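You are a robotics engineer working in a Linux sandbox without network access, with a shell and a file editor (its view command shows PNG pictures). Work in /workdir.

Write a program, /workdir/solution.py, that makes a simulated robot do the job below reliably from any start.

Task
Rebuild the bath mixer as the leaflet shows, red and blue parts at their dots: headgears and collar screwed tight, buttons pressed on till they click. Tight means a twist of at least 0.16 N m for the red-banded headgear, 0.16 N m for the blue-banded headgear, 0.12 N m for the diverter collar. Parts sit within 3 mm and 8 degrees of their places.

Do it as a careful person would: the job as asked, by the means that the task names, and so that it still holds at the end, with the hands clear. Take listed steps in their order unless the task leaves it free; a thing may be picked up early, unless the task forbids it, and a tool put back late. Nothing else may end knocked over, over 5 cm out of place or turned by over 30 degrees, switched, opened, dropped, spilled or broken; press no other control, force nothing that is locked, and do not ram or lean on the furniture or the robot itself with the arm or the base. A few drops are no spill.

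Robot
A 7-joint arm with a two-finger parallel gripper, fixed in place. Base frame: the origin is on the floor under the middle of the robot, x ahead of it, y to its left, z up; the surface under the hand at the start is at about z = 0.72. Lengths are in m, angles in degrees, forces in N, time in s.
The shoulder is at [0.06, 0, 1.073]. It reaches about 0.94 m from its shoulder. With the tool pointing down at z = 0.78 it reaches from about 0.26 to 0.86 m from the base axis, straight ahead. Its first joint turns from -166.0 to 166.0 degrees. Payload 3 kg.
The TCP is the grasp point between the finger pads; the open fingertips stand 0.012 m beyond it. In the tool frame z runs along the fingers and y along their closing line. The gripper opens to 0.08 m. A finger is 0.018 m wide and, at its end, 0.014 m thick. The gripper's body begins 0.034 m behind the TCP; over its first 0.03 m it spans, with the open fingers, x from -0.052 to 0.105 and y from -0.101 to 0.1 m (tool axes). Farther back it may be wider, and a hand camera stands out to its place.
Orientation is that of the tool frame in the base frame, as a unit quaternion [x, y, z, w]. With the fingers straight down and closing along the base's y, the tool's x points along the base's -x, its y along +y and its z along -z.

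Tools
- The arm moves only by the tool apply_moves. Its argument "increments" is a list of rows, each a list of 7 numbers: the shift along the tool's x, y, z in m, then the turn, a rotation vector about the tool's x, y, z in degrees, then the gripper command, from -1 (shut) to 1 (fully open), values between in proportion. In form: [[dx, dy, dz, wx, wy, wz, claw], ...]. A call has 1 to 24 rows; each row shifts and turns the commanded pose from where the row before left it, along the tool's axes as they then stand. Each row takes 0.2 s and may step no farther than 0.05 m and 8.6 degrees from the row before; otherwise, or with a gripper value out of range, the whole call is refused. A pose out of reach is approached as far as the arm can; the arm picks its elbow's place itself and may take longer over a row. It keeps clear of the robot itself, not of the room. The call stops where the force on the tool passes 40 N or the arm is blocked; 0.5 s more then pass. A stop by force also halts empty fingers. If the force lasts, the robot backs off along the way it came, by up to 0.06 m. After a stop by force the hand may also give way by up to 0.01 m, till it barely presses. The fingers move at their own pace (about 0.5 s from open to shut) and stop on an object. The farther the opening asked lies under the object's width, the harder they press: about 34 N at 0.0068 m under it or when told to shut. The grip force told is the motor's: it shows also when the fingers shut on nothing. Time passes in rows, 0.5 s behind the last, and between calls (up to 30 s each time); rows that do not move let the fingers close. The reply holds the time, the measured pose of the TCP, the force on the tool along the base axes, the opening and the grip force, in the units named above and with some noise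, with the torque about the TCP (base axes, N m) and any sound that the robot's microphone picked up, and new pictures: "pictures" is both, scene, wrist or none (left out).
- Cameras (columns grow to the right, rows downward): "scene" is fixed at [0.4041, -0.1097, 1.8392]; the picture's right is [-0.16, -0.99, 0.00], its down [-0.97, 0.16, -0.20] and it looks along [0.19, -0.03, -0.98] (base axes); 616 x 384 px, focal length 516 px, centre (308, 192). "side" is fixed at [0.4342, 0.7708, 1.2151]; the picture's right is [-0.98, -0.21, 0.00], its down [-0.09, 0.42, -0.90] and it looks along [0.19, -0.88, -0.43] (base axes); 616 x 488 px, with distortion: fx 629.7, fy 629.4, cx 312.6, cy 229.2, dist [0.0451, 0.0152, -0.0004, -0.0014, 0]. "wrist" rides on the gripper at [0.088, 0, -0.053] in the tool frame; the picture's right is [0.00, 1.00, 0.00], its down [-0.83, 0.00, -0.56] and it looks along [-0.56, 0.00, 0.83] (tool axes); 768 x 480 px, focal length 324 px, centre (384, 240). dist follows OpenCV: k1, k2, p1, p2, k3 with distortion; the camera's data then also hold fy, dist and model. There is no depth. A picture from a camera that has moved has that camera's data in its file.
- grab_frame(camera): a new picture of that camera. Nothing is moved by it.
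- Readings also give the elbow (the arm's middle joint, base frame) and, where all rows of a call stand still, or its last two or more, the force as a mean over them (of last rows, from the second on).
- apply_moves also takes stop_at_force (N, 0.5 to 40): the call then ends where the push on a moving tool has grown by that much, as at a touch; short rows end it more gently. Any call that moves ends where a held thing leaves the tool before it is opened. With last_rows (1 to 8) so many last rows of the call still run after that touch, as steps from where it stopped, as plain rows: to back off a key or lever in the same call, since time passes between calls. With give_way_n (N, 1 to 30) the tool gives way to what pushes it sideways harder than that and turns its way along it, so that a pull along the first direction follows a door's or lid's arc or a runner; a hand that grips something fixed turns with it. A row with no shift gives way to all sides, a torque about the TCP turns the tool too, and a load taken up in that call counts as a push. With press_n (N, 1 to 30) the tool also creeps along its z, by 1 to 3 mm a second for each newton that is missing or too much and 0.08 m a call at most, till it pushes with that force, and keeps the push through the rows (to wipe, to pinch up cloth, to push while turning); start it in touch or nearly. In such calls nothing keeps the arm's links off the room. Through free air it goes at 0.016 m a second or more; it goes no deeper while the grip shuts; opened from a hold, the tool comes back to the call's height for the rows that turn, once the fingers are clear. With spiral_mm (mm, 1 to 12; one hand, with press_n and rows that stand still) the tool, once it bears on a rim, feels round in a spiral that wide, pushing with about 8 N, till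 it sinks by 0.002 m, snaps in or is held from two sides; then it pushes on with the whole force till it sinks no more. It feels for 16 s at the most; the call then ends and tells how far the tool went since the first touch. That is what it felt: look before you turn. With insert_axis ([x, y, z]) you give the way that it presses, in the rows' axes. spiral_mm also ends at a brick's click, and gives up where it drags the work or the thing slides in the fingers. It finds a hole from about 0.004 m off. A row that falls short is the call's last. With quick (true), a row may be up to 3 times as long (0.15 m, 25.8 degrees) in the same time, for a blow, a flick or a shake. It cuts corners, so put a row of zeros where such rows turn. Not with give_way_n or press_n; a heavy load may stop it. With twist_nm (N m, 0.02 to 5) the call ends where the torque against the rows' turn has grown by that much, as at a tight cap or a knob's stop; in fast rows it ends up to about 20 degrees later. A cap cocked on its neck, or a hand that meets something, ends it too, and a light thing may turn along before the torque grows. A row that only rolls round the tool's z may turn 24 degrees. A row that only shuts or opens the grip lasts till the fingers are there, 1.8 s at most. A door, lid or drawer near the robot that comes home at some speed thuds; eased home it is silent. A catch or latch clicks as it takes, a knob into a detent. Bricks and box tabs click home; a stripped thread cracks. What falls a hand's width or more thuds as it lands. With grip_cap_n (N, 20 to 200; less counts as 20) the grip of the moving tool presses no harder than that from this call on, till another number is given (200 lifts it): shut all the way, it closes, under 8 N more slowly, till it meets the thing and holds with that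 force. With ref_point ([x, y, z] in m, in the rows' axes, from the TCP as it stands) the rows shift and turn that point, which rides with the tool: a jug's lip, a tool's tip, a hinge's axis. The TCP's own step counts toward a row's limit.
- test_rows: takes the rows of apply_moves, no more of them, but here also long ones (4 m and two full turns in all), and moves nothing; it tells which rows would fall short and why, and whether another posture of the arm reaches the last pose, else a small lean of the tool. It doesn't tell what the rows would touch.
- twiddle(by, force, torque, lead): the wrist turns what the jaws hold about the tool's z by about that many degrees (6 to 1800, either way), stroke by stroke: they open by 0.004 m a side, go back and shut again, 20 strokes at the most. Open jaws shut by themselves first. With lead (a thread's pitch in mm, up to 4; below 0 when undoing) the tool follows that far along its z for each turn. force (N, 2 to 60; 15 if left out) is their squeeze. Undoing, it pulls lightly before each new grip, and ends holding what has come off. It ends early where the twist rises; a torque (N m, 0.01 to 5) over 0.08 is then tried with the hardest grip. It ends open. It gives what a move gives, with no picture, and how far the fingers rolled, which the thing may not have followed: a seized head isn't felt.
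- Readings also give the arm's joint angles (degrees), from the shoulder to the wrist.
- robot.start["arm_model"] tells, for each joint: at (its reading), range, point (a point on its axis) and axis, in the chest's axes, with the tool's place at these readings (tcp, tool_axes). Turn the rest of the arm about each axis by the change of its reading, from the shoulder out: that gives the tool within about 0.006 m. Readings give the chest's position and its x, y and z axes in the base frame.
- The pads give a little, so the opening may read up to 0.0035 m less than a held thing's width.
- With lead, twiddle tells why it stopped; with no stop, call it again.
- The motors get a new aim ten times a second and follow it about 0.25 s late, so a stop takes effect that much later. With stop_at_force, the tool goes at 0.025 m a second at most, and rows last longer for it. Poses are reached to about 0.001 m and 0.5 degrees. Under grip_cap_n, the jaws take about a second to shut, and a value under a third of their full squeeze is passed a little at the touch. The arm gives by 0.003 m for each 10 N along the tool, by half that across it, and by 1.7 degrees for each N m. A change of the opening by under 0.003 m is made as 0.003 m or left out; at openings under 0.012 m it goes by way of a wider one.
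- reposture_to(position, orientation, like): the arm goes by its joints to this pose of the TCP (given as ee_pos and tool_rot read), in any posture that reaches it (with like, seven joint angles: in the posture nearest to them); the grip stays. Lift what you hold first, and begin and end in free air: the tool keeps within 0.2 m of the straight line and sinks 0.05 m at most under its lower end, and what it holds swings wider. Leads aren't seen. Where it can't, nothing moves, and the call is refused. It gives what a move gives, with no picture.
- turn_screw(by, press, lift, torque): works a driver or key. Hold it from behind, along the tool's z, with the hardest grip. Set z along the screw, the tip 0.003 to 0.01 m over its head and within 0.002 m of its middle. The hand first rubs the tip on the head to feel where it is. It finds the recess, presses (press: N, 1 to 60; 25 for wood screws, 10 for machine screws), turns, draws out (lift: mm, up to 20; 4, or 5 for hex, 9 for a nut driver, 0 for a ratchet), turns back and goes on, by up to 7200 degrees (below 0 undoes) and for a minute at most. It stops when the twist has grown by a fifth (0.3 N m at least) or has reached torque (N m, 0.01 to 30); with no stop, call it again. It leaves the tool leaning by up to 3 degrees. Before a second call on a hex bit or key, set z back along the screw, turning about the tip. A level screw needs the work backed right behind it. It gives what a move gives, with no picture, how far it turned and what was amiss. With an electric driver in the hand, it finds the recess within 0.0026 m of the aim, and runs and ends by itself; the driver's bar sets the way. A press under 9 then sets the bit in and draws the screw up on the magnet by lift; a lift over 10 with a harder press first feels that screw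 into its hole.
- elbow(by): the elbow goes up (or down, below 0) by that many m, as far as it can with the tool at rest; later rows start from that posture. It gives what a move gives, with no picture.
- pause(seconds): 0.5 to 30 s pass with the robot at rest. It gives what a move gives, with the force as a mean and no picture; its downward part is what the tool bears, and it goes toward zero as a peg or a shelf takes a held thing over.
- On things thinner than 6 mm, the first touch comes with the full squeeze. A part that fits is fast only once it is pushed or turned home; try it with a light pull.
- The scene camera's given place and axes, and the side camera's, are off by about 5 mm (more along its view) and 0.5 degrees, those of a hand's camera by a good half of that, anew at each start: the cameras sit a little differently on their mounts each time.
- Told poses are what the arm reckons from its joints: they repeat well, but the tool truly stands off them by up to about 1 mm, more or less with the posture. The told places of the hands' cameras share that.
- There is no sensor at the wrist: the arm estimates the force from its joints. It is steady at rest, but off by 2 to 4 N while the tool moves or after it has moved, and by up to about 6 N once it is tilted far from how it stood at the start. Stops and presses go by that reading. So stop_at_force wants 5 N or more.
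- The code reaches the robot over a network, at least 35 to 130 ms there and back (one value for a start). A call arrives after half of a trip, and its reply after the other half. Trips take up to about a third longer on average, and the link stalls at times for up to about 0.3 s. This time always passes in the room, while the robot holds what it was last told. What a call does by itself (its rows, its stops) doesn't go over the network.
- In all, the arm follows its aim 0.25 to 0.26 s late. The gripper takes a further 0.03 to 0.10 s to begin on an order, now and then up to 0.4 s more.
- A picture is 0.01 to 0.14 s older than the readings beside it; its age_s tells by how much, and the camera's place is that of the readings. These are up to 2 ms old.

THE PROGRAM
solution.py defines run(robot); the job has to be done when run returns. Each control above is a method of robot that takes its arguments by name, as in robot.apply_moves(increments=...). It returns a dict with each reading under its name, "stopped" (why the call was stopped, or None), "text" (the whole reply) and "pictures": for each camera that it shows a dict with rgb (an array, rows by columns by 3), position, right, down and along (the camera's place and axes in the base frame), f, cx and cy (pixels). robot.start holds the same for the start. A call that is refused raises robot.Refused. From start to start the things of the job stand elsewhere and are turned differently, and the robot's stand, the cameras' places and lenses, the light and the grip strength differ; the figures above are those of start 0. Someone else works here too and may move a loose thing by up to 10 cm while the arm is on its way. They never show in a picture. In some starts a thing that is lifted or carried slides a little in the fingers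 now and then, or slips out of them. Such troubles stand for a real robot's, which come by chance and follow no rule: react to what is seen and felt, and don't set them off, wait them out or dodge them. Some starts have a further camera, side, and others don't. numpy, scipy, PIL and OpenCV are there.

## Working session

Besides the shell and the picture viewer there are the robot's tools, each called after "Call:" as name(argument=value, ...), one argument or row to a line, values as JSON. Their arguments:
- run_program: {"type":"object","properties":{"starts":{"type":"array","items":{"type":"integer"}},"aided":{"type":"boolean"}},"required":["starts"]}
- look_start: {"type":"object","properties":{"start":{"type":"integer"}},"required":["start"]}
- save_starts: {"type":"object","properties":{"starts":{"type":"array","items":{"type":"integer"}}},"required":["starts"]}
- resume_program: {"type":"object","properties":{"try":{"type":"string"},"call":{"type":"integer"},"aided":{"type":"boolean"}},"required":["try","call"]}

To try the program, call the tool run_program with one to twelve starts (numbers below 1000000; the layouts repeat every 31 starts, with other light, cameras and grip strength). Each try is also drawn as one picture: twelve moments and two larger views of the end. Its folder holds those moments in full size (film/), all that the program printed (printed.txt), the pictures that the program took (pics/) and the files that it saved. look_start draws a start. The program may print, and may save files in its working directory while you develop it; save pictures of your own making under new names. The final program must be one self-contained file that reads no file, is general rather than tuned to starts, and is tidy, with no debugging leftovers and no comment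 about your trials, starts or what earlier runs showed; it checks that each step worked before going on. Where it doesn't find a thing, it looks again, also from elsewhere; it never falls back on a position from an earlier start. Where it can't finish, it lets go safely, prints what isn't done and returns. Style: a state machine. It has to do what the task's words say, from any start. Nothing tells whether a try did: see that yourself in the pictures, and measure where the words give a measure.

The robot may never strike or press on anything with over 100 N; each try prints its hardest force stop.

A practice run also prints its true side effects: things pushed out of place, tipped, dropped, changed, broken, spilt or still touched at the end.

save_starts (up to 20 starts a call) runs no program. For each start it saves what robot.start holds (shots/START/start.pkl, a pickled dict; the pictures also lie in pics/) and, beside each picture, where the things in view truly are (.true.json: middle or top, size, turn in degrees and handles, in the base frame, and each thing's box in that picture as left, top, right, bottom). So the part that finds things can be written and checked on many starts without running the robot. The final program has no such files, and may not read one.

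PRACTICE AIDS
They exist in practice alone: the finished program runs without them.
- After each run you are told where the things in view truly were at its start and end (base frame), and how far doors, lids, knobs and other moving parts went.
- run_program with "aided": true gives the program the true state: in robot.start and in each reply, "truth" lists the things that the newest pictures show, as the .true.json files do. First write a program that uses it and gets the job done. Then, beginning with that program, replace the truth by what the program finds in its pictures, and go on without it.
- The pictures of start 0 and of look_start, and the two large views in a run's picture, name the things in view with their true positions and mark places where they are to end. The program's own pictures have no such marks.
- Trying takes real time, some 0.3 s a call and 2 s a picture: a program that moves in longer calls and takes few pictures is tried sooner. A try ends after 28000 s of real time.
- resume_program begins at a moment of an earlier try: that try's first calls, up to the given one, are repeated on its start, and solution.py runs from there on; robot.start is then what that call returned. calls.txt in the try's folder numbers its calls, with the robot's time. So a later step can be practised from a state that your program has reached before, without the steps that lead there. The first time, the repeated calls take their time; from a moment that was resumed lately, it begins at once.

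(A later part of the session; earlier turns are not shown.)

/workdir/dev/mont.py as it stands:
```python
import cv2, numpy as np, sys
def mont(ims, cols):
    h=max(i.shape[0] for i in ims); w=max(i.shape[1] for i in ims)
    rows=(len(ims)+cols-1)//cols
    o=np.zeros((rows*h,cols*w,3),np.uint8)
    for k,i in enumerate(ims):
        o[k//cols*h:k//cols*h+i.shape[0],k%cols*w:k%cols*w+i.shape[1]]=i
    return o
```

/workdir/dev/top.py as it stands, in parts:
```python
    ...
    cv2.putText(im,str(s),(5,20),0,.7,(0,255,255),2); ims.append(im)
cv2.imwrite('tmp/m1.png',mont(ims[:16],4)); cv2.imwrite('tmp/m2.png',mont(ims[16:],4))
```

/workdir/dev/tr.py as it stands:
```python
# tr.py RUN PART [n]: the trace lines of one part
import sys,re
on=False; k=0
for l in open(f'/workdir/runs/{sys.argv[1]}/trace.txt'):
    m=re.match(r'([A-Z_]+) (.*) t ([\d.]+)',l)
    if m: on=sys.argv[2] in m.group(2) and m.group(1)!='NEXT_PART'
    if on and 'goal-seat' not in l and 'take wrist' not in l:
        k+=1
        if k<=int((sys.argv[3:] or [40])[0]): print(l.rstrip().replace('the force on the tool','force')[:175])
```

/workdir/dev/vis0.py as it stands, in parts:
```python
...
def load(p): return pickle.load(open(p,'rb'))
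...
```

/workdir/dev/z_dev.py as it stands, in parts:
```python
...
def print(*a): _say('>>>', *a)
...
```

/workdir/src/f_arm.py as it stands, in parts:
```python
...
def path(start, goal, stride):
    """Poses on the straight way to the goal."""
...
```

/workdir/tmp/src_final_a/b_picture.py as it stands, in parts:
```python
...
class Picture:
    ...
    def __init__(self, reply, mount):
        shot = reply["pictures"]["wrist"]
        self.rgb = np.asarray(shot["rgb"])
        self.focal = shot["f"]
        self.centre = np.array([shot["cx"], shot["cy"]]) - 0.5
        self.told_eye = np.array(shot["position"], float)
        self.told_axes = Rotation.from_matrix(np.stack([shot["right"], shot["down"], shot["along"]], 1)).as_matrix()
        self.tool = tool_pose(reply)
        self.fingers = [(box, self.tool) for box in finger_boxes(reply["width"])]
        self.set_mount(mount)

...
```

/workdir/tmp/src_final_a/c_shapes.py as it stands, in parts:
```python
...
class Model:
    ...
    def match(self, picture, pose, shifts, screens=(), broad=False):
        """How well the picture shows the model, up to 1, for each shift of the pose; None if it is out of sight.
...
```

Call:
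run_program(
  starts=[120,113,114,118,35,36],
  aided=true,
)

```text
start 120: the program ran to its end; ended at 1919 s after 1123 calls; force stops 0; side effects: none; picture: runs/037_start120/film.png
truly, at the start (base frame, m): bath mixer body middle [0.516, 0.484, 0.766], turned -36.0 degrees; tap jumper middle [0.219, 0.672, 0.737], turned -45.0 degrees; fibre sealing ring middle [0.304, 0.587, 0.734], turned -45.0 degrees; bell shroud middle [0.325, 0.663, 0.742], turned -42.0 degrees; crosshead handle middle [0.311, 0.761, 0.732], turned 0.0 degrees; tap jumper middle [0.629, 0.262, 0.737], turned -45.0 degrees; fibre sealing ring middle [0.714, 0.177, 0.734], turned -45.0 degrees; bell shroud middle [0.764, 0.226, 0.742], turned -45.0 degrees; crosshead handle middle [0.721, 0.351, 0.732], turned 0.0 degrees; diverter piston middle [0.409, 0.675, 0.747], turned -45.0 degrees; red-banded headgear middle [0.262, 0.714, 0.754], turned -45.0 degrees; red tap button middle [0.404, 0.718, 0.73], turned 35.0 degrees; blue-banded headgear middle [0.672, 0.304, 0.754], turned -45.0 degrees; blue tap button middle [0.79, 0.305, 0.73], turned 7.0 degrees; diverter collar middle [0.819, 0.264, 0.731], turned -45.0 degrees
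truly, at the end (base frame, m): bath mixer body middle [0.516, 0.485, 0.766], turned -36.0 degrees; tap jumper middle [0.462, 0.563, 0.802], turned -71.0 degrees; fibre sealing ring middle [0.462, 0.563, 0.797], turned -61.0 degrees; bell shroud middle [0.462, 0.562, 0.813], turned -56.0 degrees; crosshead handle middle [0.462, 0.563, 0.84], turned 52.0 degrees; tap jumper middle [0.608, 0.456, 0.802], turned -18.0 degrees; fibre sealing ring middle [0.607, 0.457, 0.797], turned -11.0 degrees; bell shroud middle [0.607, 0.456, 0.813], turned 60.0 degrees; crosshead handle middle [0.607, 0.457, 0.84], turned -38.0 degrees; diverter piston middle [0.535, 0.51, 0.813], turned -59.0 degrees; red-banded headgear middle [0.462, 0.563, 0.826], turned -36.0 degrees; red tap button middle [0.462, 0.563, 0.855], turned 53.0 degrees; blue-banded headgear middle [0.607, 0.456, 0.826], turned -7.0 degrees; blue tap button middle [0.607, 0.456, 0.855], turned 60.0 degrees; diverter collar middle [0.535, 0.509, 0.809], turned 24.0 degrees; cold tap tray middle [0.721, 0.268, 0.728], turned -45.0 degrees
settle rms [0.3 0.3 0.4] | >>> The mixer is rebuilt. t=1919.5 real=2033 cpu=206 MEASURE_BODY:1 SURVEY:20 MEASURE:26 PICK:24 CARRY:19 PRESS:2 PULL_TRAY:2 SEARCH:6 SLIDE:4 SCREW:3 TIGHTEN:3 RETURN_TRAYS:3

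start 113: the program ran to its end; ended at 2117 s after 1188 calls; force stops 0; side effects: none; picture: runs/037_start113/film.png
truly, at the start (base frame, m): bath mixer body middle [0.609, -0.036, 0.766], turned -90.0 degrees; tap jumper middle [0.601, 0.342, 0.737], turned -101.0 degrees; fibre sealing ring middle [0.579, 0.224, 0.734], turned -101.0 degrees; bell shroud middle [0.627, 0.278, 0.742], turned -166.0 degrees; crosshead handle middle [0.727, 0.316, 0.732], turned -56.0 degrees; tap jumper middle [0.58, -0.26, 0.737], turned -90.0 degrees; fibre sealing ring middle [0.58, -0.38, 0.734], turned -90.0 degrees; bell shroud middle [0.65, -0.38, 0.742], turned -90.0 degrees; crosshead handle middle [0.708, -0.262, 0.732], turned -45.0 degrees; diverter piston middle [0.71, 0.187, 0.747], turned -101.0 degrees; red-banded headgear middle [0.66, 0.331, 0.754], turned -101.0 degrees; red tap button middle [0.72, 0.246, 0.73], turned -101.0 degrees; blue-banded headgear middle [0.64, -0.26, 0.754], turned -90.0 degrees; blue tap button middle [0.714, -0.332, 0.73], turned -90.0 degrees; diverter collar middle [0.716, -0.392, 0.731], turned -90.0 degrees; cold tap tray middle [0.648, -0.32, 0.728], turned -90.0 degrees
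truly, at the end (base frame, m): bath mixer body middle [0.608, -0.035, 0.766], turned -89.0 degrees; tap jumper middle [0.638, 0.055, 0.802], turned -125.0 degrees; fibre sealing ring middle [0.638, 0.055, 0.797], turned 137.0 degrees; bell shroud middle [0.637, 0.055, 0.813], turned 165.0 degrees; crosshead handle middle [0.638, 0.055, 0.84], turned 0.0 degrees; tap jumper middle [0.64, -0.124, 0.802], turned -69.0 degrees; fibre sealing ring middle [0.64, -0.125, 0.797], turned -40.0 degrees; bell shroud middle [0.64, -0.125, 0.813], turned -47.0 degrees; crosshead handle middle [0.64, -0.125, 0.84], turned -91.0 degrees; diverter piston middle [0.639, -0.035, 0.813], turned -132.0 degrees; red-banded headgear middle [0.638, 0.055, 0.826], turned -87.0 degrees; red tap button middle [0.638, 0.055, 0.855], turned -131.0 degrees; blue-banded headgear middle [0.64, -0.125, 0.826], turned -53.0 degrees; blue tap button middle [0.64, -0.125, 0.855], turned 12.0 degrees; diverter collar middle [0.639, -0.035, 0.809], turned -36.0 degrees; cold tap tray middle [0.644, -0.32, 0.728], turned -90.0 degrees
settle rms [0.3 0.3 0.4] | >>> The mixer is rebuilt. t=2117.2 real=2080 cpu=283 MEASURE_BODY:1 SURVEY:23 MEASURE:32 PICK:31 CARRY:22 PRESS:2 SEARCH:8 SLIDE:9 SCREW:3 TIGHTEN:3 PULL_TRAY:1 RETURN_TRAYS:2

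start 114: the program ran to its end; ended at 1958 s after 1134 calls; force stops 1, the hardest at 42 N; side effects: none; picture: runs/037_start114/film.png
truly, at the start (base frame, m): bath mixer body middle [0.49, 0.458, 0.766], turned -47.0 degrees; tap jumper middle [0.219, 0.672, 0.737], turned -45.0 degrees; fibre sealing ring middle [0.304, 0.587, 0.734], turned -45.0 degrees; bell shroud middle [0.284, 0.66, 0.742], turned -54.0 degrees; crosshead handle middle [0.311, 0.761, 0.732], turned 0.0 degrees; tap jumper middle [0.619, 0.275, 0.737], turned -48.0 degrees; fibre sealing ring middle [0.7, 0.186, 0.734], turned -48.0 degrees; bell shroud middle [0.751, 0.233, 0.742], turned -48.0 degrees; crosshead handle middle [0.735, 0.361, 0.732], turned -37.0 degrees; diverter piston middle [0.409, 0.674, 0.747], turned -45.0 degrees; red-banded headgear middle [0.262, 0.714, 0.754], turned -45.0 degrees; red tap button middle [0.365, 0.716, 0.73], turned -45.0 degrees; blue-banded headgear middle [0.663, 0.315, 0.754], turned -48.0 degrees; blue tap button middle [0.766, 0.312, 0.73], turned -48.0 degrees; diverter collar middle [0.808, 0.269, 0.731], turned -48.0 degrees
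truly, at the end (base frame, m): bath mixer body middle [0.49, 0.458, 0.766], turned -46.0 degrees; tap jumper middle [0.45, 0.545, 0.802], turned -75.0 degrees; fibre sealing ring middle [0.449, 0.545, 0.797], turned -76.0 degrees; bell shroud middle [0.449, 0.545, 0.813], turned -71.0 degrees; crosshead handle middle [0.449, 0.545, 0.84], turned 43.0 degrees; tap jumper middle [0.574, 0.414, 0.802], turned -33.0 degrees; fibre sealing ring middle [0.574, 0.415, 0.797], turned 33.0 degrees; bell shroud middle [0.574, 0.414, 0.813], turned 50.0 degrees; crosshead handle middle [0.574, 0.415, 0.84], turned -45.0 degrees; diverter piston middle [0.512, 0.479, 0.813], turned -50.0 degrees; red-banded headgear middle [0.45, 0.545, 0.826], turned -31.0 degrees; red tap button middle [0.45, 0.545, 0.855], turned -128.0 degrees; blue-banded headgear middle [0.574, 0.414, 0.826], turned -8.0 degrees; blue tap button middle [0.574, 0.414, 0.855], turned 30.0 degrees; diverter collar middle [0.512, 0.479, 0.809], turned -60.0 degrees; cold tap tray middle [0.708, 0.274, 0.728], turned -47.0 degrees
settle rms [0.3 0.3 0.4] | >>> The mixer is rebuilt. t=1958.3 real=1903 cpu=191 MEASURE_BODY:1 SURVEY:22 MEASURE:29 PICK:27 CARRY:21 PRESS:3 PULL_TRAY:2 SEARCH:7 SLIDE:6 SCREW:3 TIGHTEN:3 RETURN_TRAYS:3

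start 118: the program ran to its end; ended at 1973 s after 1145 calls; force stops 1, the hardest at 76 N; side effects: none; picture: runs/037_start118/film.png
truly, at the start (base frame, m): bath mixer body middle [0.503, 0.453, 0.766], turned -48.0 degrees; tap jumper middle [0.219, 0.672, 0.737], turned -45.0 degrees; fibre sealing ring middle [0.304, 0.587, 0.734], turned -45.0 degrees; bell shroud middle [0.343, 0.664, 0.742], turned -152.0 degrees; crosshead handle middle [0.311, 0.761, 0.732], turned 0.0 degrees; tap jumper middle [0.629, 0.261, 0.737], turned -45.0 degrees; fibre sealing ring middle [0.714, 0.177, 0.734], turned -45.0 degrees; bell shroud middle [0.756, 0.234, 0.742], turned 172.0 degrees; crosshead handle middle [0.721, 0.351, 0.732], turned 0.0 degrees; diverter piston middle [0.409, 0.674, 0.747], turned -45.0 degrees; red-banded headgear middle [0.262, 0.714, 0.754], turned -45.0 degrees; red tap button middle [0.365, 0.716, 0.73], turned -45.0 degrees; blue-banded headgear middle [0.672, 0.304, 0.754], turned -45.0 degrees; blue tap button middle [0.775, 0.305, 0.73], turned -45.0 degrees; diverter collar middle [0.819, 0.264, 0.731], turned -45.0 degrees
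truly, at the end (base frame, m): bath mixer body middle [0.503, 0.454, 0.766], turned -48.0 degrees; tap jumper middle [0.466, 0.542, 0.802], turned -73.0 degrees; fibre sealing ring middle [0.466, 0.542, 0.797], turned -63.0 degrees; bell shroud middle [0.466, 0.542, 0.813], turned 160.0 degrees; crosshead handle middle [0.466, 0.542, 0.84], turned -47.0 degrees; tap jumper middle [0.585, 0.407, 0.802], turned -80.0 degrees; fibre sealing ring middle [0.585, 0.408, 0.797], turned 12.0 degrees; bell shroud middle [0.586, 0.407, 0.813], turned -166.0 degrees; crosshead handle middle [0.585, 0.408, 0.84], turned -47.0 degrees; diverter piston middle [0.526, 0.474, 0.813], turned -51.0 degrees; red-banded headgear middle [0.466, 0.542, 0.826], turned -35.0 degrees; red tap button middle [0.466, 0.542, 0.856], turned -64.0 degrees; blue-banded headgear middle [0.585, 0.407, 0.826], turned -10.0 degrees; blue tap button middle [0.585, 0.407, 0.855], turned 21.0 degrees; diverter collar middle [0.526, 0.474, 0.809], turned 65.0 degrees; cold tap tray middle [0.718, 0.264, 0.728], turned -45.0 degrees
settle rms [0.3 0.3 0.3] | >>> The mixer is rebuilt. t=1973.2 real=1981 cpu=252 MEASURE_BODY:1 SURVEY:23 MEASURE:30 PICK:28 CARRY:21 PRESS:1 PULL_TRAY:2 SEARCH:7 SLIDE:7 SCREW:3 TIGHTEN:3 RETURN_TRAYS:3

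start 35: the program ran to its end; ended at 1735 s after 1006 calls; force stops 0; side effects: none; picture: runs/037_start35/film.png
truly, at the start (base frame, m): bath mixer body middle [0.427, 0.505, 0.766], turned -46.0 degrees; tap jumper middle [0.149, 0.742, 0.737], turned -45.0 degrees; fibre sealing ring middle [0.233, 0.658, 0.734], turned -45.0 degrees; bell shroud middle [0.263, 0.723, 0.742], turned 138.0 degrees; crosshead handle middle [0.241, 0.832, 0.732], turned 0.0 degrees; tap jumper middle [0.559, 0.332, 0.737], turned -45.0 degrees; fibre sealing ring middle [0.644, 0.247, 0.734], turned -45.0 degrees; bell shroud middle [0.693, 0.297, 0.742], turned -45.0 degrees; crosshead handle middle [0.651, 0.421, 0.732], turned 0.0 degrees; diverter piston middle [0.338, 0.745, 0.747], turned -45.0 degrees; red-banded headgear middle [0.191, 0.785, 0.754], turned -45.0 degrees; red tap button middle [0.312, 0.769, 0.73], turned -97.0 degrees; blue-banded headgear middle [0.601, 0.375, 0.754], turned -45.0 degrees; blue tap button middle [0.704, 0.376, 0.73], turned -45.0 degrees; diverter collar middle [0.748, 0.335, 0.731], turned -45.0 degrees
truly, at the end (base frame, m): bath mixer body middle [0.427, 0.505, 0.766], turned -46.0 degrees; tap jumper middle [0.387, 0.59, 0.802], turned -72.0 degrees; fibre sealing ring middle [0.217, 0.67, 0.733], turned -179.0 degrees; bell shroud middle [0.258, 0.718, 0.742], turned 132.0 degrees; crosshead handle middle [0.246, 0.83, 0.732], turned -5.0 degrees; tap jumper middle [0.512, 0.461, 0.802], turned -33.0 degrees; fibre sealing ring middle [0.643, 0.247, 0.734], turned -45.0 degrees; bell shroud middle [0.693, 0.297, 0.742], turned -45.0 degrees; crosshead handle middle [0.651, 0.421, 0.732],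 turned 0.0 degrees; diverter piston middle [0.45, 0.526, 0.813], turned 178.0 degrees; red-banded headgear middle [0.193, 0.791, 0.754], turned -52.0 degrees; red tap button middle [0.31, 0.76, 0.73], turned -104.0 degrees; blue-banded headgear middle [0.601, 0.375, 0.754], turned -45.0 degrees; blue tap button middle [0.704, 0.376, 0.73], turned -45.0 degrees; diverter collar middle [0.449, 0.526, 0.809], turned 84.0 degrees; cold tap tray middle [0.649, 0.338, 0.728], turned -45.0 degrees
settle rms [0.4 0.3 1.3] | >>> Not done: hot ring, cold ring, hot headgear, cold headgear, hot shroud, cold shroud, hot handle, cold handle, hot button, cold button. t=1735.4 real=1568 cpu=195 MEASURE_BODY:1 SURVEY:30 MEASURE:38 PULL_TRAY:1 PICK:37 CARRY:7 SEARCH:4 PUT_DOWN:5 INSERT:4 PRESS:1 CHECK:4 SLIDE:1 SCREW:1 TIGHTEN:1 GIVE_UP:1 RETURN_TRAYS:2

start 36: the program ran to its end; ended at 2327 s after 1270 calls; force stops 3, the hardest at 40 N; side effects: none; picture: runs/037_start36/film.png
truly, at the start (base frame, m): bath mixer body middle [0.489, 0.5, 0.766], turned -43.0 degrees; tap jumper middle [0.182, 0.713, 0.737], turned -48.0 degrees; fibre sealing ring middle [0.263, 0.624, 0.734], turned -48.0 degrees; bell shroud middle [0.315, 0.671, 0.742], turned -48.0 degrees; crosshead handle middle [0.278, 0.798, 0.732], turned -3.0 degrees; tap jumper middle [0.594, 0.297, 0.737], turned -45.0 degrees; fibre sealing ring middle [0.679, 0.212, 0.734], turned -45.0 degrees; bell shroud middle [0.728, 0.261, 0.742], turned -45.0 degrees; crosshead handle middle [0.686, 0.386, 0.732], turned 0.0 degrees; diverter piston middle [0.372, 0.707, 0.747], turned -48.0 degrees; red-banded headgear middle [0.227, 0.753, 0.754], turned -48.0 degrees; red tap button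 middle [0.33, 0.75, 0.73], turned -48.0 degrees; blue-banded headgear middle [0.636, 0.339, 0.754], turned -45.0 degrees; blue tap button middle [0.74, 0.341, 0.73], turned -45.0 degrees; diverter collar middle [0.784, 0.3, 0.731], turned -45.0 degrees
truly, at the end (base frame, m): bath mixer body middle [0.488, 0.5, 0.766], turned -43.0 degrees; tap jumper middle [0.443, 0.585, 0.802], turned -70.0 degrees; fibre sealing ring middle [0.443, 0.584, 0.797], turned -81.0 degrees; bell shroud middle [0.443, 0.585, 0.813], turned -55.0 degrees; crosshead handle middle [0.443, 0.584, 0.84], turned -43.0 degrees; tap jumper middle [0.575, 0.462, 0.802], turned -36.0 degrees; fibre sealing ring middle [0.575, 0.462, 0.797], turned 33.0 degrees; bell shroud middle [0.575, 0.462, 0.813], turned 122.0 degrees; crosshead handle middle [0.574, 0.462, 0.84], turned -45.0 degrees; diverter piston middle [0.509, 0.523, 0.813], turned -63.0 degrees; red-banded headgear middle [0.443, 0.584, 0.826], turned -40.0 degrees; red tap button middle [0.443, 0.585, 0.856], turned -108.0 degrees; blue-banded headgear middle [0.574, 0.461, 0.826], turned 34.0 degrees; blue tap button middle [0.574, 0.461, 0.855], turned -25.0 degrees; diverter collar middle [0.509, 0.523, 0.809], turned 19.0 degrees; cold tap tray middle [0.69, 0.301, 0.728], turned -44.0 degrees
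settle rms [0.3 0.3 0.5] | >>> The mixer is rebuilt. t=2326.7 real=2310 cpu=397 MEASURE_BODY:1 SURVEY:25 MEASURE:39 PICK:37 CARRY:22 PRESS:2 SEARCH:12 SCREW:3 TIGHTEN:3 SLIDE:10 PUT_DOWN:1 PULL_TRAY:1 RETURN_TRAYS:2
```

```bash
cd /workdir; for s in 120 113 114 118 35 36; do echo "== $s"; grep -n "INJECT\|wipe\|slipped\|was stopped" runs/037_start$s/trace.txt | grep -v slipped | cut -c1-110 | sed 's/^[0-9]*: *//' | tr '\n' ';' | sed 's/INJECT/\nINJECT/g' | cut -c1-260; echo; done
```

```text
== 120

INJECT diverter collar -1 1 z 17.0;wipe [34.6 20.   0. ] F [-3.1, -3.3, 4.8] z 17.9 None;
INJECT cold shroud -1 -1 z 11.0;
INJECT hot handle -1 1 z 20.0;wipe [40.  0.  0.] F [0.3, -3.7, 7.1] z 20.2 None;
INJECT hot button -1 1 z 17.0;wipe [40.  0.  0.] F [-6.3, -3.4, 5.3] z 16.5 None;
INJECT cold button -1 -1 z 17.0;wipe [ 5.2 19.3  0. ] F [-3.5, -12.0, 10.0] z 16.4 None;

== 113

INJECT diverter collar -1 -1 z 17.0;wipe [19.3 -5.2  0. ] F [1.9, 1.5, 5.2] z 17.9 None;
INJECT hot ring -1 1 z 20.0;wipe [ 20.  -34.6   0. ] F [-2.2, 4.2, 5.7] z 4.6 None;
INJECT cold ring 1 -1 z 20.0;wipe [-21.2  21.2   0. ] F [3.9, -2.2, 6.0] z 9.1 None;
INJECT cold shroud 1 -1 z 11.0;wipe [-34.6  20.    0. ] F [1.5, -1.0, 8.8] z 48.0 None;wipe [-34.6  20.    0. ] F [-0.4, -0.4, 8.1] z 47.8 None;
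INJECT hot handle 1 -1 z 17.0;wipe [-28.3  28.3   0. ] F [0.6, -0.1, 6.5] z 20.2 None;
INJECT cold handle 1 1 z 20.0;wipe [-28.3 -28.3   0. ] F [-0.2, 0.8, 7.8] z 20.2 None;
INJECT hot button 1 -1 z 17.0;wipe [-20.   34.6   0. ] F [2.9, -3.9, 5.7] z 16.6 None;
INJECT cold button 1 1 z 17.0;wipe [-28.3 -28.3   0. ] F [3.6, 4.8, 6.6] z 16.9 None;

== 114

INJECT diverter collar 1 1 z 17.0;wipe [-20.  -34.6   0. ] F [-0.1, 2.8, 8.5] z 18.5 None;
INJECT hot jumper -1 1 z 8.0;
INJECT hot ring 1 -1 z 20.0;wipe [-40.   0.   0.] F [3.4, -0.9, 7.4] z 9.4 None;
INJECT cold ring -1 -1 z 20.0;wipe [14.1 14.1  0. ] F [-3.0, -2.0, 7.1] z 9.4 None;wipe [17.3 10.   0. ] F [-6.1, -2.1, 7.0] z 9.2 None;
INJECT cold shroud -1 -1 z 11.0;
INJECT hot button -1 -1 z 17.0;wipe [10.  17.3  0. ] F [-5.8, -6.3, 6.5] z 16.7 None;
INJECT cold button -1 -1 z 17.0;wipe [20.  34.6  0. ] F [-3.9, -5.1, 7.4] z 16.7 None;

== 118

INJECT diverter collar -1 1 z 17.0;wipe [17.3 10.   0. ] F [-3.1, 0.0, 8.4] z 18.7 None;
INJECT cold jumper -1 -1 z 8.0;
INJECT cold ring -1 1 z 20.0;wipe [40.  0.  0.] F [-5.7, 0.9, 6.8] z 9.6 None;
INJECT hot shroud 1 -1 z 11.0;wipe [-38.6 -10.4   0. ] F [5.2, 0.1, 8.0] z 43.1 None;
INJECT hot handle -1 -1 z 17.0;wipe [10.  17.3  0. ] F [-3.1, -6.4, 8.9] z 20.7 None;
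INJECT cold handle -1 1 z 17.0;wipe [40.  0.  0.] F [-4.0, 2.6, 6.6] z 20.6 None;
INJECT cold button -1 -1 z 17.0;wipe [ 0. 20.  0.] F [-1.4, -4.6, 7.5] z 17.3 None;wipe [28.3 28.3  0. ] F [-3.9, -3.7, 6.5] z 17.4 None;

== 35

INJECT diverter piston -1 -1 z 8.0;
INJECT diverter collar -1 1 z 17.0;wipe [17.3 10.   0. ] F [-3.5, -1.3, 6.0] z 17.6 None;

== 36

INJECT hot ring 1 -1 z 20.0;wipe [-38.6  10.4   0. ] F [4.5, -1.3, 6.0] z 9.1 None;
INJECT cold ring -1 -1 z 20.0;wipe [28.3 28.3  0. ] F [-3.9, -5.3, 7.1] z 9.1 None;
INJECT cold headgear -1 -1 z 8.0;
INJECT cold shroud -1 1 z 11.0;wipe [40.  0.  0.] F [-1.0, 3.3, 10.1] z 48.2 None;wipe [40.  0.  0.] F [-1.2, 2.4, -2.3] z 41.2 stopped in row 12: the force on the tool passed its limi;wipe [40.  0.  0.] F [-0.3, 0.6, 0.0] z 41.2 stopped in row 11: the force o
INJECT hot handle -1 -1 z 17.0;wipe [20.  34.6  0. ] F [-1.0, -3.9, 5.0] z 16.4 None;wipe [28.3 28.3  0. ] F [-2.3, -1.9, 3.2] z 15.3 None;
INJECT hot button -1 -1 z 17.0;wipe [ 5.2 19.3  0. ] F [-2.5, -9.4, 8.8] z 16.4 None;wipe [28.3 28.3  0. ] F [-5.2, -7.0, 8.2] z 16.4 None;>>> A move was stopped in SLIDE.;
```

```bash
cd /workdir && python3 dev/tr.py 037_start35 "hot ring" 60; echo; python3 - <<'EOF'
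import re,glob
for f in sorted(glob.glob('runs/037_*/trace.txt')):
    st=''
    for l in open(f):
        if re.match(r'[A-Z_]+ ',l): st=l.strip()
        if 'stop ' in l and ('force on the tool' in l):
            print(f[9:17],st,'|',l.strip()[:150])
EOF
```

```text
SURVEY hot ring t 936.7
    leads #111 ['err [-1.   0.   2.2] tilt 20 yaw 177.0 lean 0']
MEASURE hot ring t 942.5
    pin #114 0.59 z 13.0 lean 0.0 yaw -44.0 err [-0.6  1.   3.2] tilt 20 yaw 177.0
PICK hot ring t 952.2
    grip wrist -1 tilt 0 open 50 cost 0.0 room 14.2
SURVEY hot ring t 968.0
    leads #116 ['err [-1.   0.   2.2] tilt 20 yaw 177.0 lean 0']
MEASURE hot ring t 972.6
    pin #119 0.60 z 11.0 lean 0.0 yaw -44.0 err [-0.6  0.2  1.2] tilt 20 yaw 177.0
PICK hot ring t 982.0
    grip wrist -41 tilt 0 open 50 cost 0.0 room 17.7
SURVEY hot ring t 1001.9
    leads #122 ['err [-0.5  0.5  1.2] tilt 21 yaw 180.0 lean 0']
MEASURE hot ring t 1005.9
    pin #125 0.57 z 11.3 lean 0.0 yaw -44.0 err [-0.1  0.7  0.6] tilt 21 yaw 180.0
PICK hot ring t 1015.1
    grip wrist -2 tilt 0 open 50 cost 0.0 room 16.7
SURVEY hot ring t 1030.1
    leads #127 ['err [-0.5  0.5  1.2] tilt 21 yaw 180.0 lean 0']
MEASURE hot ring t 1034.7
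    pin #130 0.59 z 13.2 lean 0.0 yaw -44.0 err [-0.4  1.5  2.4] tilt 21 yaw 180.0
PICK hot ring t 1044.0
    grip wrist -42 tilt 0 open 50 cost 0.0 room 20.8
SURVEY hot ring t 1063.6
    leads #133 ['err [-0.5  0.5  1.2] tilt 21 yaw 178.0 lean 0']
MEASURE hot ring t 1067.6
    pin #136 0.59 z 13.1 lean 0.0 yaw -44.0 err [-0.3  1.9  2.4] tilt 21 yaw 178.0
PICK hot ring t 1076.9
    grip wrist -3 tilt 0 open 50 cost 0.0 room 16.2
SURVEY hot ring t 1092.7
    leads #138 ['err [-0.5  0.5  1.2] tilt 21 yaw 178.0 lean 0']
MEASURE hot ring t 1097.5
    pin #141 0.59 z 11.8 lean 0.0 yaw -44.0 err [-0.  1.  1.] tilt 21 yaw 178.0
PICK hot ring t 1107.4
    grip wrist -43 tilt 0 open 50 cost 0.0 room 24.0
SURVEY hot ring t 1127.2
    leads #144 ['err [-1.  -0.5  1.2] tilt 22 yaw 178.0 lean 0']
MEASURE hot ring t 1131.2
    pin #147 0.58 z 11.6 lean 0.0 yaw -44.0 err [-0.5  0.   0.9] tilt 22 yaw 178.0
PICK hot ring t 1140.9
    grip wrist -3 tilt 0 open 50 cost 0.0 room 14.1
SURVEY hot ring t 1156.0
    leads #149 ['err [-1.  -0.   1.2] tilt 22 yaw 178.0 lean 0']
MEASURE hot ring t 1160.6
    pin #152 0.58 z 11.9 lean 0.0 yaw -44.0 err [-0.7 -0.1  1.1] tilt 22 yaw 178.0
PICK hot ring t 1170.5
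    grip wrist -43 tilt 0 open 50 cost 0.0 room 27.0
SURVEY hot ring t 1187.5
    leads #154 ['err [-1.5  0.5  1.2] tilt 22 yaw 178.0 lean 0']
MEASURE hot ring t 1191.5
    pin #157 0.60 z 12.8 lean 0.0 yaw -44.0 err [-0.7  1.   2.1] tilt 22 yaw 178.0
PICK hot ring t 1201.2
    grip wrist -83 tilt 0 open 50 cost 0.0 room 5.1
SURVEY hot ring t 1222.0
    leads #160 ['err [-1.  -0.   1.2] tilt 21 yaw 177.0 lean 0']
MEASURE hot ring t 1226.9
    pin #163 0.59 z 13.0 lean 0.0 yaw -44.0 err [-0.5  1.   2.2] tilt 21 yaw 177.0
PICK hot ring t 1236.5
    grip wrist -3 tilt 0 open 50 cost 0.0 room 14.8

start113 INSERT diverter piston t 68.2 | stop in row 11: the force on the tool c  F [0.6, 1.0, 0.2] T 0.21 wrist -6 w 11.8 z 0.8373 foot 84.8
start113 PRESS diverter piston t 84.5 | stop in row 21: the force on the tool c  F [-2.5, -0.1, 2.8] T 0.19 wrist -6 w 0.0 z 0.8488
start113 INSERT cold shroud t 1383.0 | stop in row 24: the force on the tool c  F [0.0, 2.5, -0.2] T 0.22 wrist 3 w 42.5 z 0.8401 foot 99.2
start113 PRESS hot button t 1901.1 | stop in row 20: the force on the tool c snap F [-1.4, -0.9, 2.5] T 0.03 wrist -5 w 0.0 z 0.8734
start114 INSERT diverter piston t 66.5 | stop in row 10: the force on the tool c  F [-1.0, 0.9, 2.3] T 0.03 wrist 7 w 11.8 z 0.8383 foot 85.5
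start114 PRESS diverter piston t 82.7 | stop in row 19: the force on the tool p  F [-2.7, -0.1, 6.5] T 0.03 wrist 7 w 0.0 z 0.8489
start114 PRESS hot button t 1709.3 | stop in row 22: the force on the tool c snap F [-0.2, -0.5, 3.1] T -0.01 wrist -1 w 0.0 z 0.8736
start114 PRESS cold button t 1870.4 | stop in row 22: the force on the tool c snap F [-2.0, -0.4, 3.8] T 0.07 wrist 5 w 0.0 z 0.8733
start118 INSERT diverter piston t 59.3 | stop in row 12: the force on the tool c  F [-0.3, -0.3, -0.3] T 0.22 wrist 7 w 11.7 z 0.8346 foot 81.6
start118 INSERT diverter piston t 59.3 | stop in row 7: the force on the tool pa  F [-0.4, -0.1, 1.4] T 0.15 wrist 7 w 11.7 z 0.8249 foot 71.9
start118 PRESS diverter piston t 76.5 | stop in row 22: the force on the tool c  F [-0.1, 0.1, 4.4] T -0.03 wrist 7 w 0.0 z 0.8487
start118 INSERT cold shroud t 1261.2 | stop in row 24: the force on the tool c  F [-0.7, -0.7, 0.1] T 0.29 wrist 4 w 42.8 z 0.8395 foot 99.0
start118 INSERT cold button t 1867.8 | stop in row 17: the force on the tool c  F [0.2, -0.1, 2.2] T 0.24 wrist 4 w 18.9 z 0.8669 foot 133.7
start118 INSERT cold button t 1867.8 | stop in row 8: the force on the tool ch  F [-0.6, 1.5, 2.5] T 0.26 wrist 4 w 18.9 z 0.867 foot 133.8
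start118 INSERT cold button t 1867.8 | stop in row 6: the force on the tool ch  F [1.1, 1.2, 2.5] T 0.27 wrist 4 w 18.9 z 0.8673 foot 134.1
start118 INSERT cold button t 1867.8 | stop in row 8: the force on the tool ch snap F [1.6, 0.6, 0.4] T 0.25 wrist 4 w 18.9 z 0.8619 foot 128.7
start120 PRESS diverter piston t 83.4 | stop in row 23: the force on the tool c  F [-1.5, -1.2, 2.6] T 0.05 wrist -3 w 0.0 z 0.8485
start120 INSERT cold shroud t 1204.2 | stop in row 24: the force on the tool c  F [0.4, -3.6, -1.1] T -0.01 wrist 4 w 41.6 z 0.8408 foot 100.9
start120 INSERT cold shroud t 1204.2 | stop in row 7: the force on the tool ch  F [-2.5, -3.4, 0.6] T -0.1 wrist 4 w 41.6 z 0.8404 foot 100.5
start120 INSERT cold shroud t 1204.2 | stop in row 6: the force on the tool ch  F [-3.0, -3.9, -1.9] T -0.02 wrist 4 w 41.6 z 0.8414 foot 101.5
start120 INSERT cold handle t 1476.9 | stop in row 9: the force on the tool ch  F [0.6, -5.3, -2.1] T 0.15 wrist -33 w 31.4 z 0.867 foot 133.6
start120 INSERT cold handle t 1476.9 | stop in row 7: the force on the tool ch  F [-1.2, -5.2, -3.5] T -0.06 wrist -32 w 31.4 z 0.8665 foot 133.1
start120 INSERT cold handle t 1476.9 | stop in row 6: the force on the tool ch  F [0.4, -3.5, -1.9] T -0.05 wrist -33 w 31.4 z 0.8676 foot 134.2
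start120 INSERT cold button t 1793.2 | stop in row 15: the force on the tool c  F [2.7, -4.2, -2.3] T -0.18 wrist 5 w 18.6 z 0.8684 foot 136.1
start120 INSERT cold button t 1793.2 | stop in row 7: the force on the tool ch  F [0.7, -4.4, 0.7] T 0.07 wrist 5 w 18.6 z 0.8679 foot 135.6
start120 INSERT cold button t 1793.2 | stop in row 6: the force on the tool ch  F [-1.2, -6.8, -0.6] T 0.17 wrist 5 w 18.6 z 0.8687 foot 136.4
start120 INSERT cold button t 1793.2 | stop in row 8: the force on the tool ch  F [-2.5, -4.6, -3.3] T 0.18 wrist 5 w 18.6 z 0.8676 foot 135.3
start120 INSERT cold button t 1793.2 | stop in row 6: the force on the tool ch  F [1.6, -5.5, 1.2] T 0.14 wrist 5 w 18.6 z 0.8682 foot 135.9
start120 PRESS cold button t 1829.9 | stop in row 21: the force on the tool c snap F [-3.4, -5.7, 1.6] T 0.01 wrist 5 w 0.0 z 0.8733
start35/ INSERT diverter piston t 477.2 | stop in row 11: the force on the tool c  F [0.4, -0.7, 2.8] T 0.3 wrist 0 w 11.7 z 0.8355 foot 81.7
start35/ PRESS diverter piston t 494.8 | stop in row 23: the force on the tool c  F [0.1, 1.0, 6.0] T 0.25 wrist 0 w 0.0 z 0.8483
start35/ INSERT cold jumper t 913.0 | stop in row 12: the force on the tool c  F [0.7, -1.9, 3.1] T 0.15 wrist -1 w 9.2 z 0.8161 foot 69.5
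start35/ PICK hot ring t 1267.1 | stop in row 10: the force on the tool c  F [0.5, -1.2, 4.1] T 0.19 wrist -43 w 49.9 z 0.7469
start35/ PICK hot ring t 1294.6 | stop in row 10: the force on the tool c  F [0.7, -1.5, 4.9] T 0.18 wrist 87 w 49.9 z 0.7469
start36/ PRESS diverter piston t 88.2 | stop in row 23: the force on the tool c  F [-1.4, 0.4, 2.3] T 0.0 wrist 7 w 0.0 z 0.8482
start36/ SLIDE cold shroud t 1247.3 | stop in row 12: the force on the tool p  F [-1.2, 2.4, -2.3] T -0.03 wrist -1 w 6.5 z 0.7732
start36/ PICK cold shroud t 1289.3 | stop in row 9: the force on the tool ch  F [-0.3, 1.1, 1.4] T 0.09 wrist -12 w 58.7 z 0.7482
start36/ SLIDE cold shroud t 1330.5 | stop in row 11: the force on the tool p  F [-0.3, 0.6, 0.0] T 0.03 wrist -1 w 5.3 z 0.7732
start36/ PICK cold shroud t 1373.5 | stop in row 11: the force on the tool c  F [1.6, -1.4, -0.2] T 0.02 wrist 29 w 58.5 z 0.7481
start36/ PICK hot handle t 1789.9 | stop in row 8: the force on the tool ch  F [-0.1, -1.0, 2.1] T -0.03 wrist 50 w 39.5 z 0.7473
start36/ PICK hot button t 2088.3 | stop in row 8: the force on the tool ch  F [0.3, -3.0, 2.1] T 0.22 wrist 27 w 27.5 z 0.7476
start36/ SLIDE hot button t 2120.8 | stop in row 2: the force on the tool pa  F [-0.5, -0.8, -1.3] T -0.01 wrist 48 w 5.5 z 0.7484
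start36/ PRESS hot button t 2206.5 | stop in row 21: the force on the tool c snap F [-1.1, -2.3, 3.0] T 0.25 wrist 0 w 0.0 z 0.8742
```

```bash
cd /workdir && python3 dev/tr.py 037_start36 "cold shroud" 70 | sed -n 7,70p | cut -c1-140; echo ======; python3 dev/tr.py 037_start35 "piston" 75 | sed -n 7,75p | cut -c1-130
```

```text
    gripped [-0.   0.  21.2] w 43.0 g 24.5
CARRY cold shroud t 1176.4
INJECT cold shroud -1 1 z 11.0
>>> The cold shroud slipped out of the fingers.
SEARCH cold shroud t 1188.8
    leads #149 ['err [-0.   0.  -1.5] tilt 0 yaw -30.0 lean 0', 'err [-13.    5.    1.1] tilt 0 yaw -30.0 lean 130']
MEASURE cold shroud t 1191.8
    pin #152 0.60 z 3.7 lean 0.0 yaw 43.0 err [-0.6 -0.4  0.2] tilt 0 yaw -30.0
    any #152 0.60 z 3.7 lean 0.3 yaw 43.0 err [-0.5 -0.4  0.2] tilt 0 yaw -30.0
PICK cold shroud t 1203.4
    grip wrist -42 tilt 0 open 59 cost 0.0 room -3.3
SLIDE cold shroud t 1203.4
    wipe [40.  0.  0.] F [-1.0, 3.3, 10.1] z 48.2 None
SURVEY cold shroud t 1234.3
    leads #153 ['err [0.  0.  0.5] tilt 0 yaw -34.0 lean 0']
MEASURE cold shroud t 1237.8
    pin #156 0.63 z 3.4 lean 0.0 yaw 43.0 err [-0.3  0.1 -0.1] tilt 0 yaw -34.0
    any #156 0.64 z 3.5 lean 0.1 yaw 42.5 err [-0.2  0.1 -0. ] tilt 0 yaw -34.0
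PICK cold shroud t 1247.3
    grip wrist -32 tilt 0 open 59 cost 0.0 room -3.6
SLIDE cold shroud t 1247.3
    stop in row 12: force p  F [-1.2, 2.4, -2.3] T -0.03 wrist -1 w 6.5 z 0.7732
    wipe [40.  0.  0.] F [-1.2, 2.4, -2.3] z 41.2 stopped in row 12: force passed its limit at 40 N (the readings are from after the stop); 
SURVEY cold shroud t 1274.5
    leads #157 ['err [ 0.  -1.   0.5] tilt 0 yaw -34.0 lean 0']
MEASURE cold shroud t 1279.8
    pin #160 0.63 z 3.8 lean 0.0 yaw 43.0 err [-0.3 -0.3  0.3] tilt 0 yaw -34.0
    any #160 0.63 z 3.8 lean 0.0 yaw 43.0 err [-0.3 -0.3  0.3] tilt 0 yaw -34.0
PICK cold shroud t 1289.3
    grip wrist -12 tilt 0 open 59 cost 0.0 room -3.2
    stop in row 9: force ch  F [-0.3, 1.1, 1.4] T 0.09 wrist -12 w 58.7 z 0.7482
SEARCH cold shroud t 1312.8
    leads #161 ['err [-0.5  0.  -1.5] tilt 0 yaw -34.0 lean 0', 'err [-15.1  -6.6   2.1] tilt 0 yaw -34.0 lean 90']
MEASURE cold shroud t 1316.2
    pin #164 0.63 z 3.4 lean 0.0 yaw 43.0 err [-0.2 -0.4 -0.1] tilt 0 yaw -34.0
    any #164 0.63 z 3.4 lean 0.2 yaw 43.0 err [-0.2 -0.4 -0.1] tilt 0 yaw -34.0
PICK cold shroud t 1330.5
    grip wrist -52 tilt 0 open 59 cost 0.0 room -3.6
SLIDE cold shroud t 1330.5
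    stop in row 11: force p  F [-0.3, 0.6, 0.0] T 0.03 wrist -1 w 5.3 z 0.7732
    wipe [40.  0.  0.] F [-0.3, 0.6, 0.0] z 41.2 stopped in row 11: force passed its limit at 40 N (the readings are from after the stop); t
SURVEY cold shroud t 1359.9
    leads #165 ['err [0.  0.  0.5] tilt 0 yaw -34.0 lean 0']
MEASURE cold shroud t 1363.6
    pin #168 0.66 z 3.6 lean 0.0 yaw 43.0 err [-0.2  0.1  0.1] tilt 0 yaw -34.0
    any #168 0.66 z 3.6 lean 0.0 yaw 43.0 err [-0.2  0.1  0.1] tilt 0 yaw -34.0
PICK cold shroud t 1373.5
    grip wrist 28 tilt 0 open 59 cost 0.0 room -3.4
    stop in row 11: force c  F [1.6, -1.4, -0.2] T 0.02 wrist 29 w 58.5 z 0.7481
SEARCH cold shroud t 1401.3
    leads #169 ['err [ 0.   0.5 -1.5] tilt 0 yaw -34.0 lean 0', 'err [-16.1  -8.1   2.1] tilt 0 yaw -34.0 lean 90']
MEASURE cold shroud t 1405.2
    pin #172 0.64 z 3.4 lean 0.0 yaw 43.0 err [-0.2  0.1 -0.1] tilt 0 yaw -34.0
    any #172 0.64 z 3.4 lean 0.2 yaw 43.0 err [-0.2  0.1 -0.1] tilt 0 yaw -34.0
PICK cold shroud t 1419.0
    grip wrist 68 tilt 0 open 51 cost 6.0 room -1.3
SLIDE cold shroud t 1419.0
    wipe [40.  0.  0.] F [-2.2, 1.7, 6.6] z 47.6 None
SURVEY cold shroud t 1450.4
    leads #173 ['err [-1.  -0.5  0.5] tilt 0 yaw -38.0 lean 0']
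MEASURE cold shroud t 1453.9
    pin #176 0.61 z 3.8 lean 0.0 yaw 43.0 err [-0.8 -0.6  0.3] tilt 0 yaw -38.0
    any #176 0.61 z 3.8 lean 0.2 yaw 43.0 err [-0.8 -0.6  0.3] tilt 0 yaw -38.0
PICK cold shroud t 1463.5
======
MEASURE diverter piston t 72.8
    pin #16 0.70 z 4.0 lean 0.0 yaw -44.1 err [0.5 0.5 0. ] tilt 0 yaw -45.0
PICK diverter piston t 82.4
    grip wrist -3 tilt 0 open 28 cost 0.0 room 9.9
    gripped [ 0.1 -0.  33.4] w 12.0 g 25.1
CARRY diverter piston t 98.1
INJECT diverter piston -1 -1 z 8.0
>>> The diverter piston slipped out of the fingers.
SEARCH diverter piston t 109.5
    leads #19 ['err [ 0.4  0.6 -2.2] tilt 95 yaw 170.0 lean 95']
MEASURE diverter piston t 111.7
    pin #22 0.48 z 13.6 lean 95.0 yaw -41.1 err [ 0.4  0.2 -0.4] tilt 95 yaw 170.0
    any #22 0.48 z 13.7 lean 95.0 yaw -41.1 err [ 0.4  0.2 -0.4] tilt 95 yaw 170.0
PICK diverter piston t 122.3
    grip wrist 59 tilt 0 open 61 cost 31.4 room 7.8
    gripped [11.4 18.9  4.1] w 14.7 g 24.9
PUT_DOWN diverter piston t 147.7
    down tilt 0 lean 95 [6.0, 28.7, 36.9, 146.6, -60.9, 19.1, -133.0
MEASURE diverter piston t 164.1
    pin #27 -0.06 z 7.8 lean 94.6 yaw -29.2 err [-6.7 13.1 -2. ] tilt 95 yaw -28.0
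    any #27 0.39 z 9.3 lean 94.2 yaw 11.2 err [-0.3  0.5 -0.4] tilt 95 yaw -28.0
    pin #30 0.05 z 2.4 lean 94.6 yaw -32.2 err [-2.  16.4 -7.4] tilt 95 yaw -28.0
    any #30 0.46 z 9.5 lean 94.7 yaw 14.2 err [-0.3  0.6 -0.4] tilt 95 yaw -28.0
PICK diverter piston t 191.5
    grip wrist -3 tilt 0 open 28 cost 15.0 room 98.8
    gripped [-27.3  -0.1   3.2] w 14.7 g 24.2
PUT_DOWN diverter piston t 223.7
    down tilt 0 lean 95 [52.6, 21.6, 2.0, 149.7, -5.3, 8.7, 97.9
MEASURE diverter piston t 240.0
    pin #35 0.57 z 9.6 lean 95.2 yaw 15.4 err [-0.   0.7 -0.5] tilt 95 yaw -121.0
    any #35 0.58 z 9.7 lean 95.1 yaw 6.0 err [-0.1  0.6 -0.3] tilt 95 yaw -121.0
PICK diverter piston t 248.9
    grip wrist 87 tilt 55 open 28 cost 6.9 room 27.4
    gripped [12.1  0.  30.6] w 11.0 g 24.9
PUT_DOWN diverter piston t 279.8
>>> The diverter piston slipped out of the fingers.
    down  [47.4, 25.7, 26.8, 134.7, -65.5, 73.9, -17.9
SEARCH diverter piston t 282.1
    leads #38 ['err [-1.2 -0.3  1.8] tilt 95 yaw -121.0 lean 95', 'err [-11.7   8.2   1.8] tilt 95 yaw -121.0 lean 95']
MEASURE diverter piston t 287.2
    pin #41 0.57 z 9.3 lean 95.0 yaw 1.9 err [-0.6  0.5 -0.7] tilt 95 yaw -121.0
    any #41 0.58 z 9.3 lean 94.9 yaw 4.3 err [-0.6  0.5 -0.6] tilt 95 yaw -121.0
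PICK diverter piston t 296.3
    grip wrist 82 tilt 55 open 28 cost 7.2 room 34.7
    gripped [12.1 -0.6 30.9] w 11.0 g 24.8
PUT_DOWN diverter piston t 324.5
    down tilt 33 lean 7 [-14.0, 33.0, 49.0, 145.4, 16.0, 24.4, -125.0
MEASURE diverter piston t 340.9
    pin #46 0.41 z -0.0 lean 7.0 yaw 37.0 err [ 1.5 -0.8 -0.2] tilt 0 yaw 173.0
    any #46 0.69 z 0.1 lean 0.2 yaw -44.0 err [0.3 0.1 0.1] tilt 0 yaw 173.0
PICK diverter piston t 350.6
    grip wrist -2 tilt 0 open 28 cost 0.0 room 75.0
    gripped [-0.2 -0.  33.8] w 11.7 g 25.3
CARRY diverter piston t 375.3
>>> The diverter piston slipped out of the fingers.
SEARCH diverter piston t 378.1
    leads #49 ['err [-0.2 -0.3  1.8] tilt 95 yaw -119.0 lean 95']
MEASURE diverter piston t 380.2
    pin #52 0.57 z 9.4 lean 95.0 yaw 1.9 err [-0.1  0.8 -0.6] tilt 95 yaw -119.0
    any #52 0.58 z 9.5 lean 94.9 yaw 4.3 err [-0.2  0.7 -0.4] tilt 95 yaw -119.0
PICK diverter piston t 390.2
    grip wrist 84 tilt 55 open 28 cost 7.0 room 36.0
    gripped [11.8  0.5 30.7] w 11.0 g 25.3
PUT_DOWN diverter piston t 423.4
    down tilt 33 lean 7 [22.2, 22.5, 18.4, 142.2, 49.0, 34.1, -147.4
MEASURE diverter piston t 439.9
    pin #57 0.40 z -0.1 lean 7.2 yaw -43.5 err [ 1.6 -0.4 -0.2] tilt 0 yaw 172.0
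    any #57 0.69 z 0.0 lean 0.2 yaw -44.0 err [0.4 0.7 0. ] tilt 0 yaw 172.0
PICK diverter piston t 449.5
```

```bash
cd /workdir && ./py - <<'EOF'
from lib import *
import json
d='runs/036_start113/pics/'
fs=sorted(glob.glob(d+'*_wrist.png'))[14:50]
sel=[]
for f in fs:
    j=json.load(open(f[:-4]+'.json')); print(os.path.basename(f)[:3], np.round(j['position'],3), end=' | ')
ims=[]
for f in fs[:16]:
    im=cv2.imread(f)[120:480,150:620]; im=cv2.resize(im,(376,288)); cv2.putText(im,os.path.basename(f)[:3],(4,280),0,.7,(0,255,255),2); ims.append(im)
cv2.imwrite('tmp/m2.png',mont(ims,4))
EOF
```

```text
038 [0.626 0.164 0.874] | 040 [0.726 0.103 0.874] | 050 [0.63  0.158 0.811] | 052 [0.63  0.158 0.811] | 058 [0.628 0.164 0.943] | 062 [0.664 0.3   0.875] | 064 [0.618 0.195 0.874] | 067 [0.72  0.139 0.874] | 076 [0.678 0.139 0.791] | 078 [0.677 0.139 0.792] | 095 [ 0.366 -0.101  0.874] | 097 [ 0.293 -0.011  0.874] | 099 [0.376 0.07  0.874] | 113 [ 0.375 -0.012  0.839] | 115 [ 0.375 -0.013  0.839] | 121 [ 0.29  -0.006  0.944] | 124 [0.348 0.079 0.873] | 126 [ 0.268 -0.005  0.874] | 129 [ 0.344 -0.093  0.874] | 140 [ 0.355 -0.003  0.839] | 142 [ 0.356 -0.003  0.839] | 157 [ 0.373 -0.12   0.874] | 159 [ 0.304 -0.027  0.874] | 161 [0.391 0.051 0.874] | 169 [ 0.304 -0.022  0.807] | 171 [ 0.304 -0.021  0.807] | 176 [ 0.554 -0.02   0.911] | 178 [ 0.554 -0.02   0.904] | 197 [0.639 0.05  0.924] | 199 [ 0.555 -0.031  0.924] | 201 [ 0.628 -0.121  0.924] | 204 [ 0.48  -0.326  0.974] | 207 [ 0.62  -0.434  0.873] | 210 [ 0.597 -0.321  0.874] | 212 [ 0.709 -0.288  0.874] | 222 [ 0.629 -0.391  0.792] | 
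```

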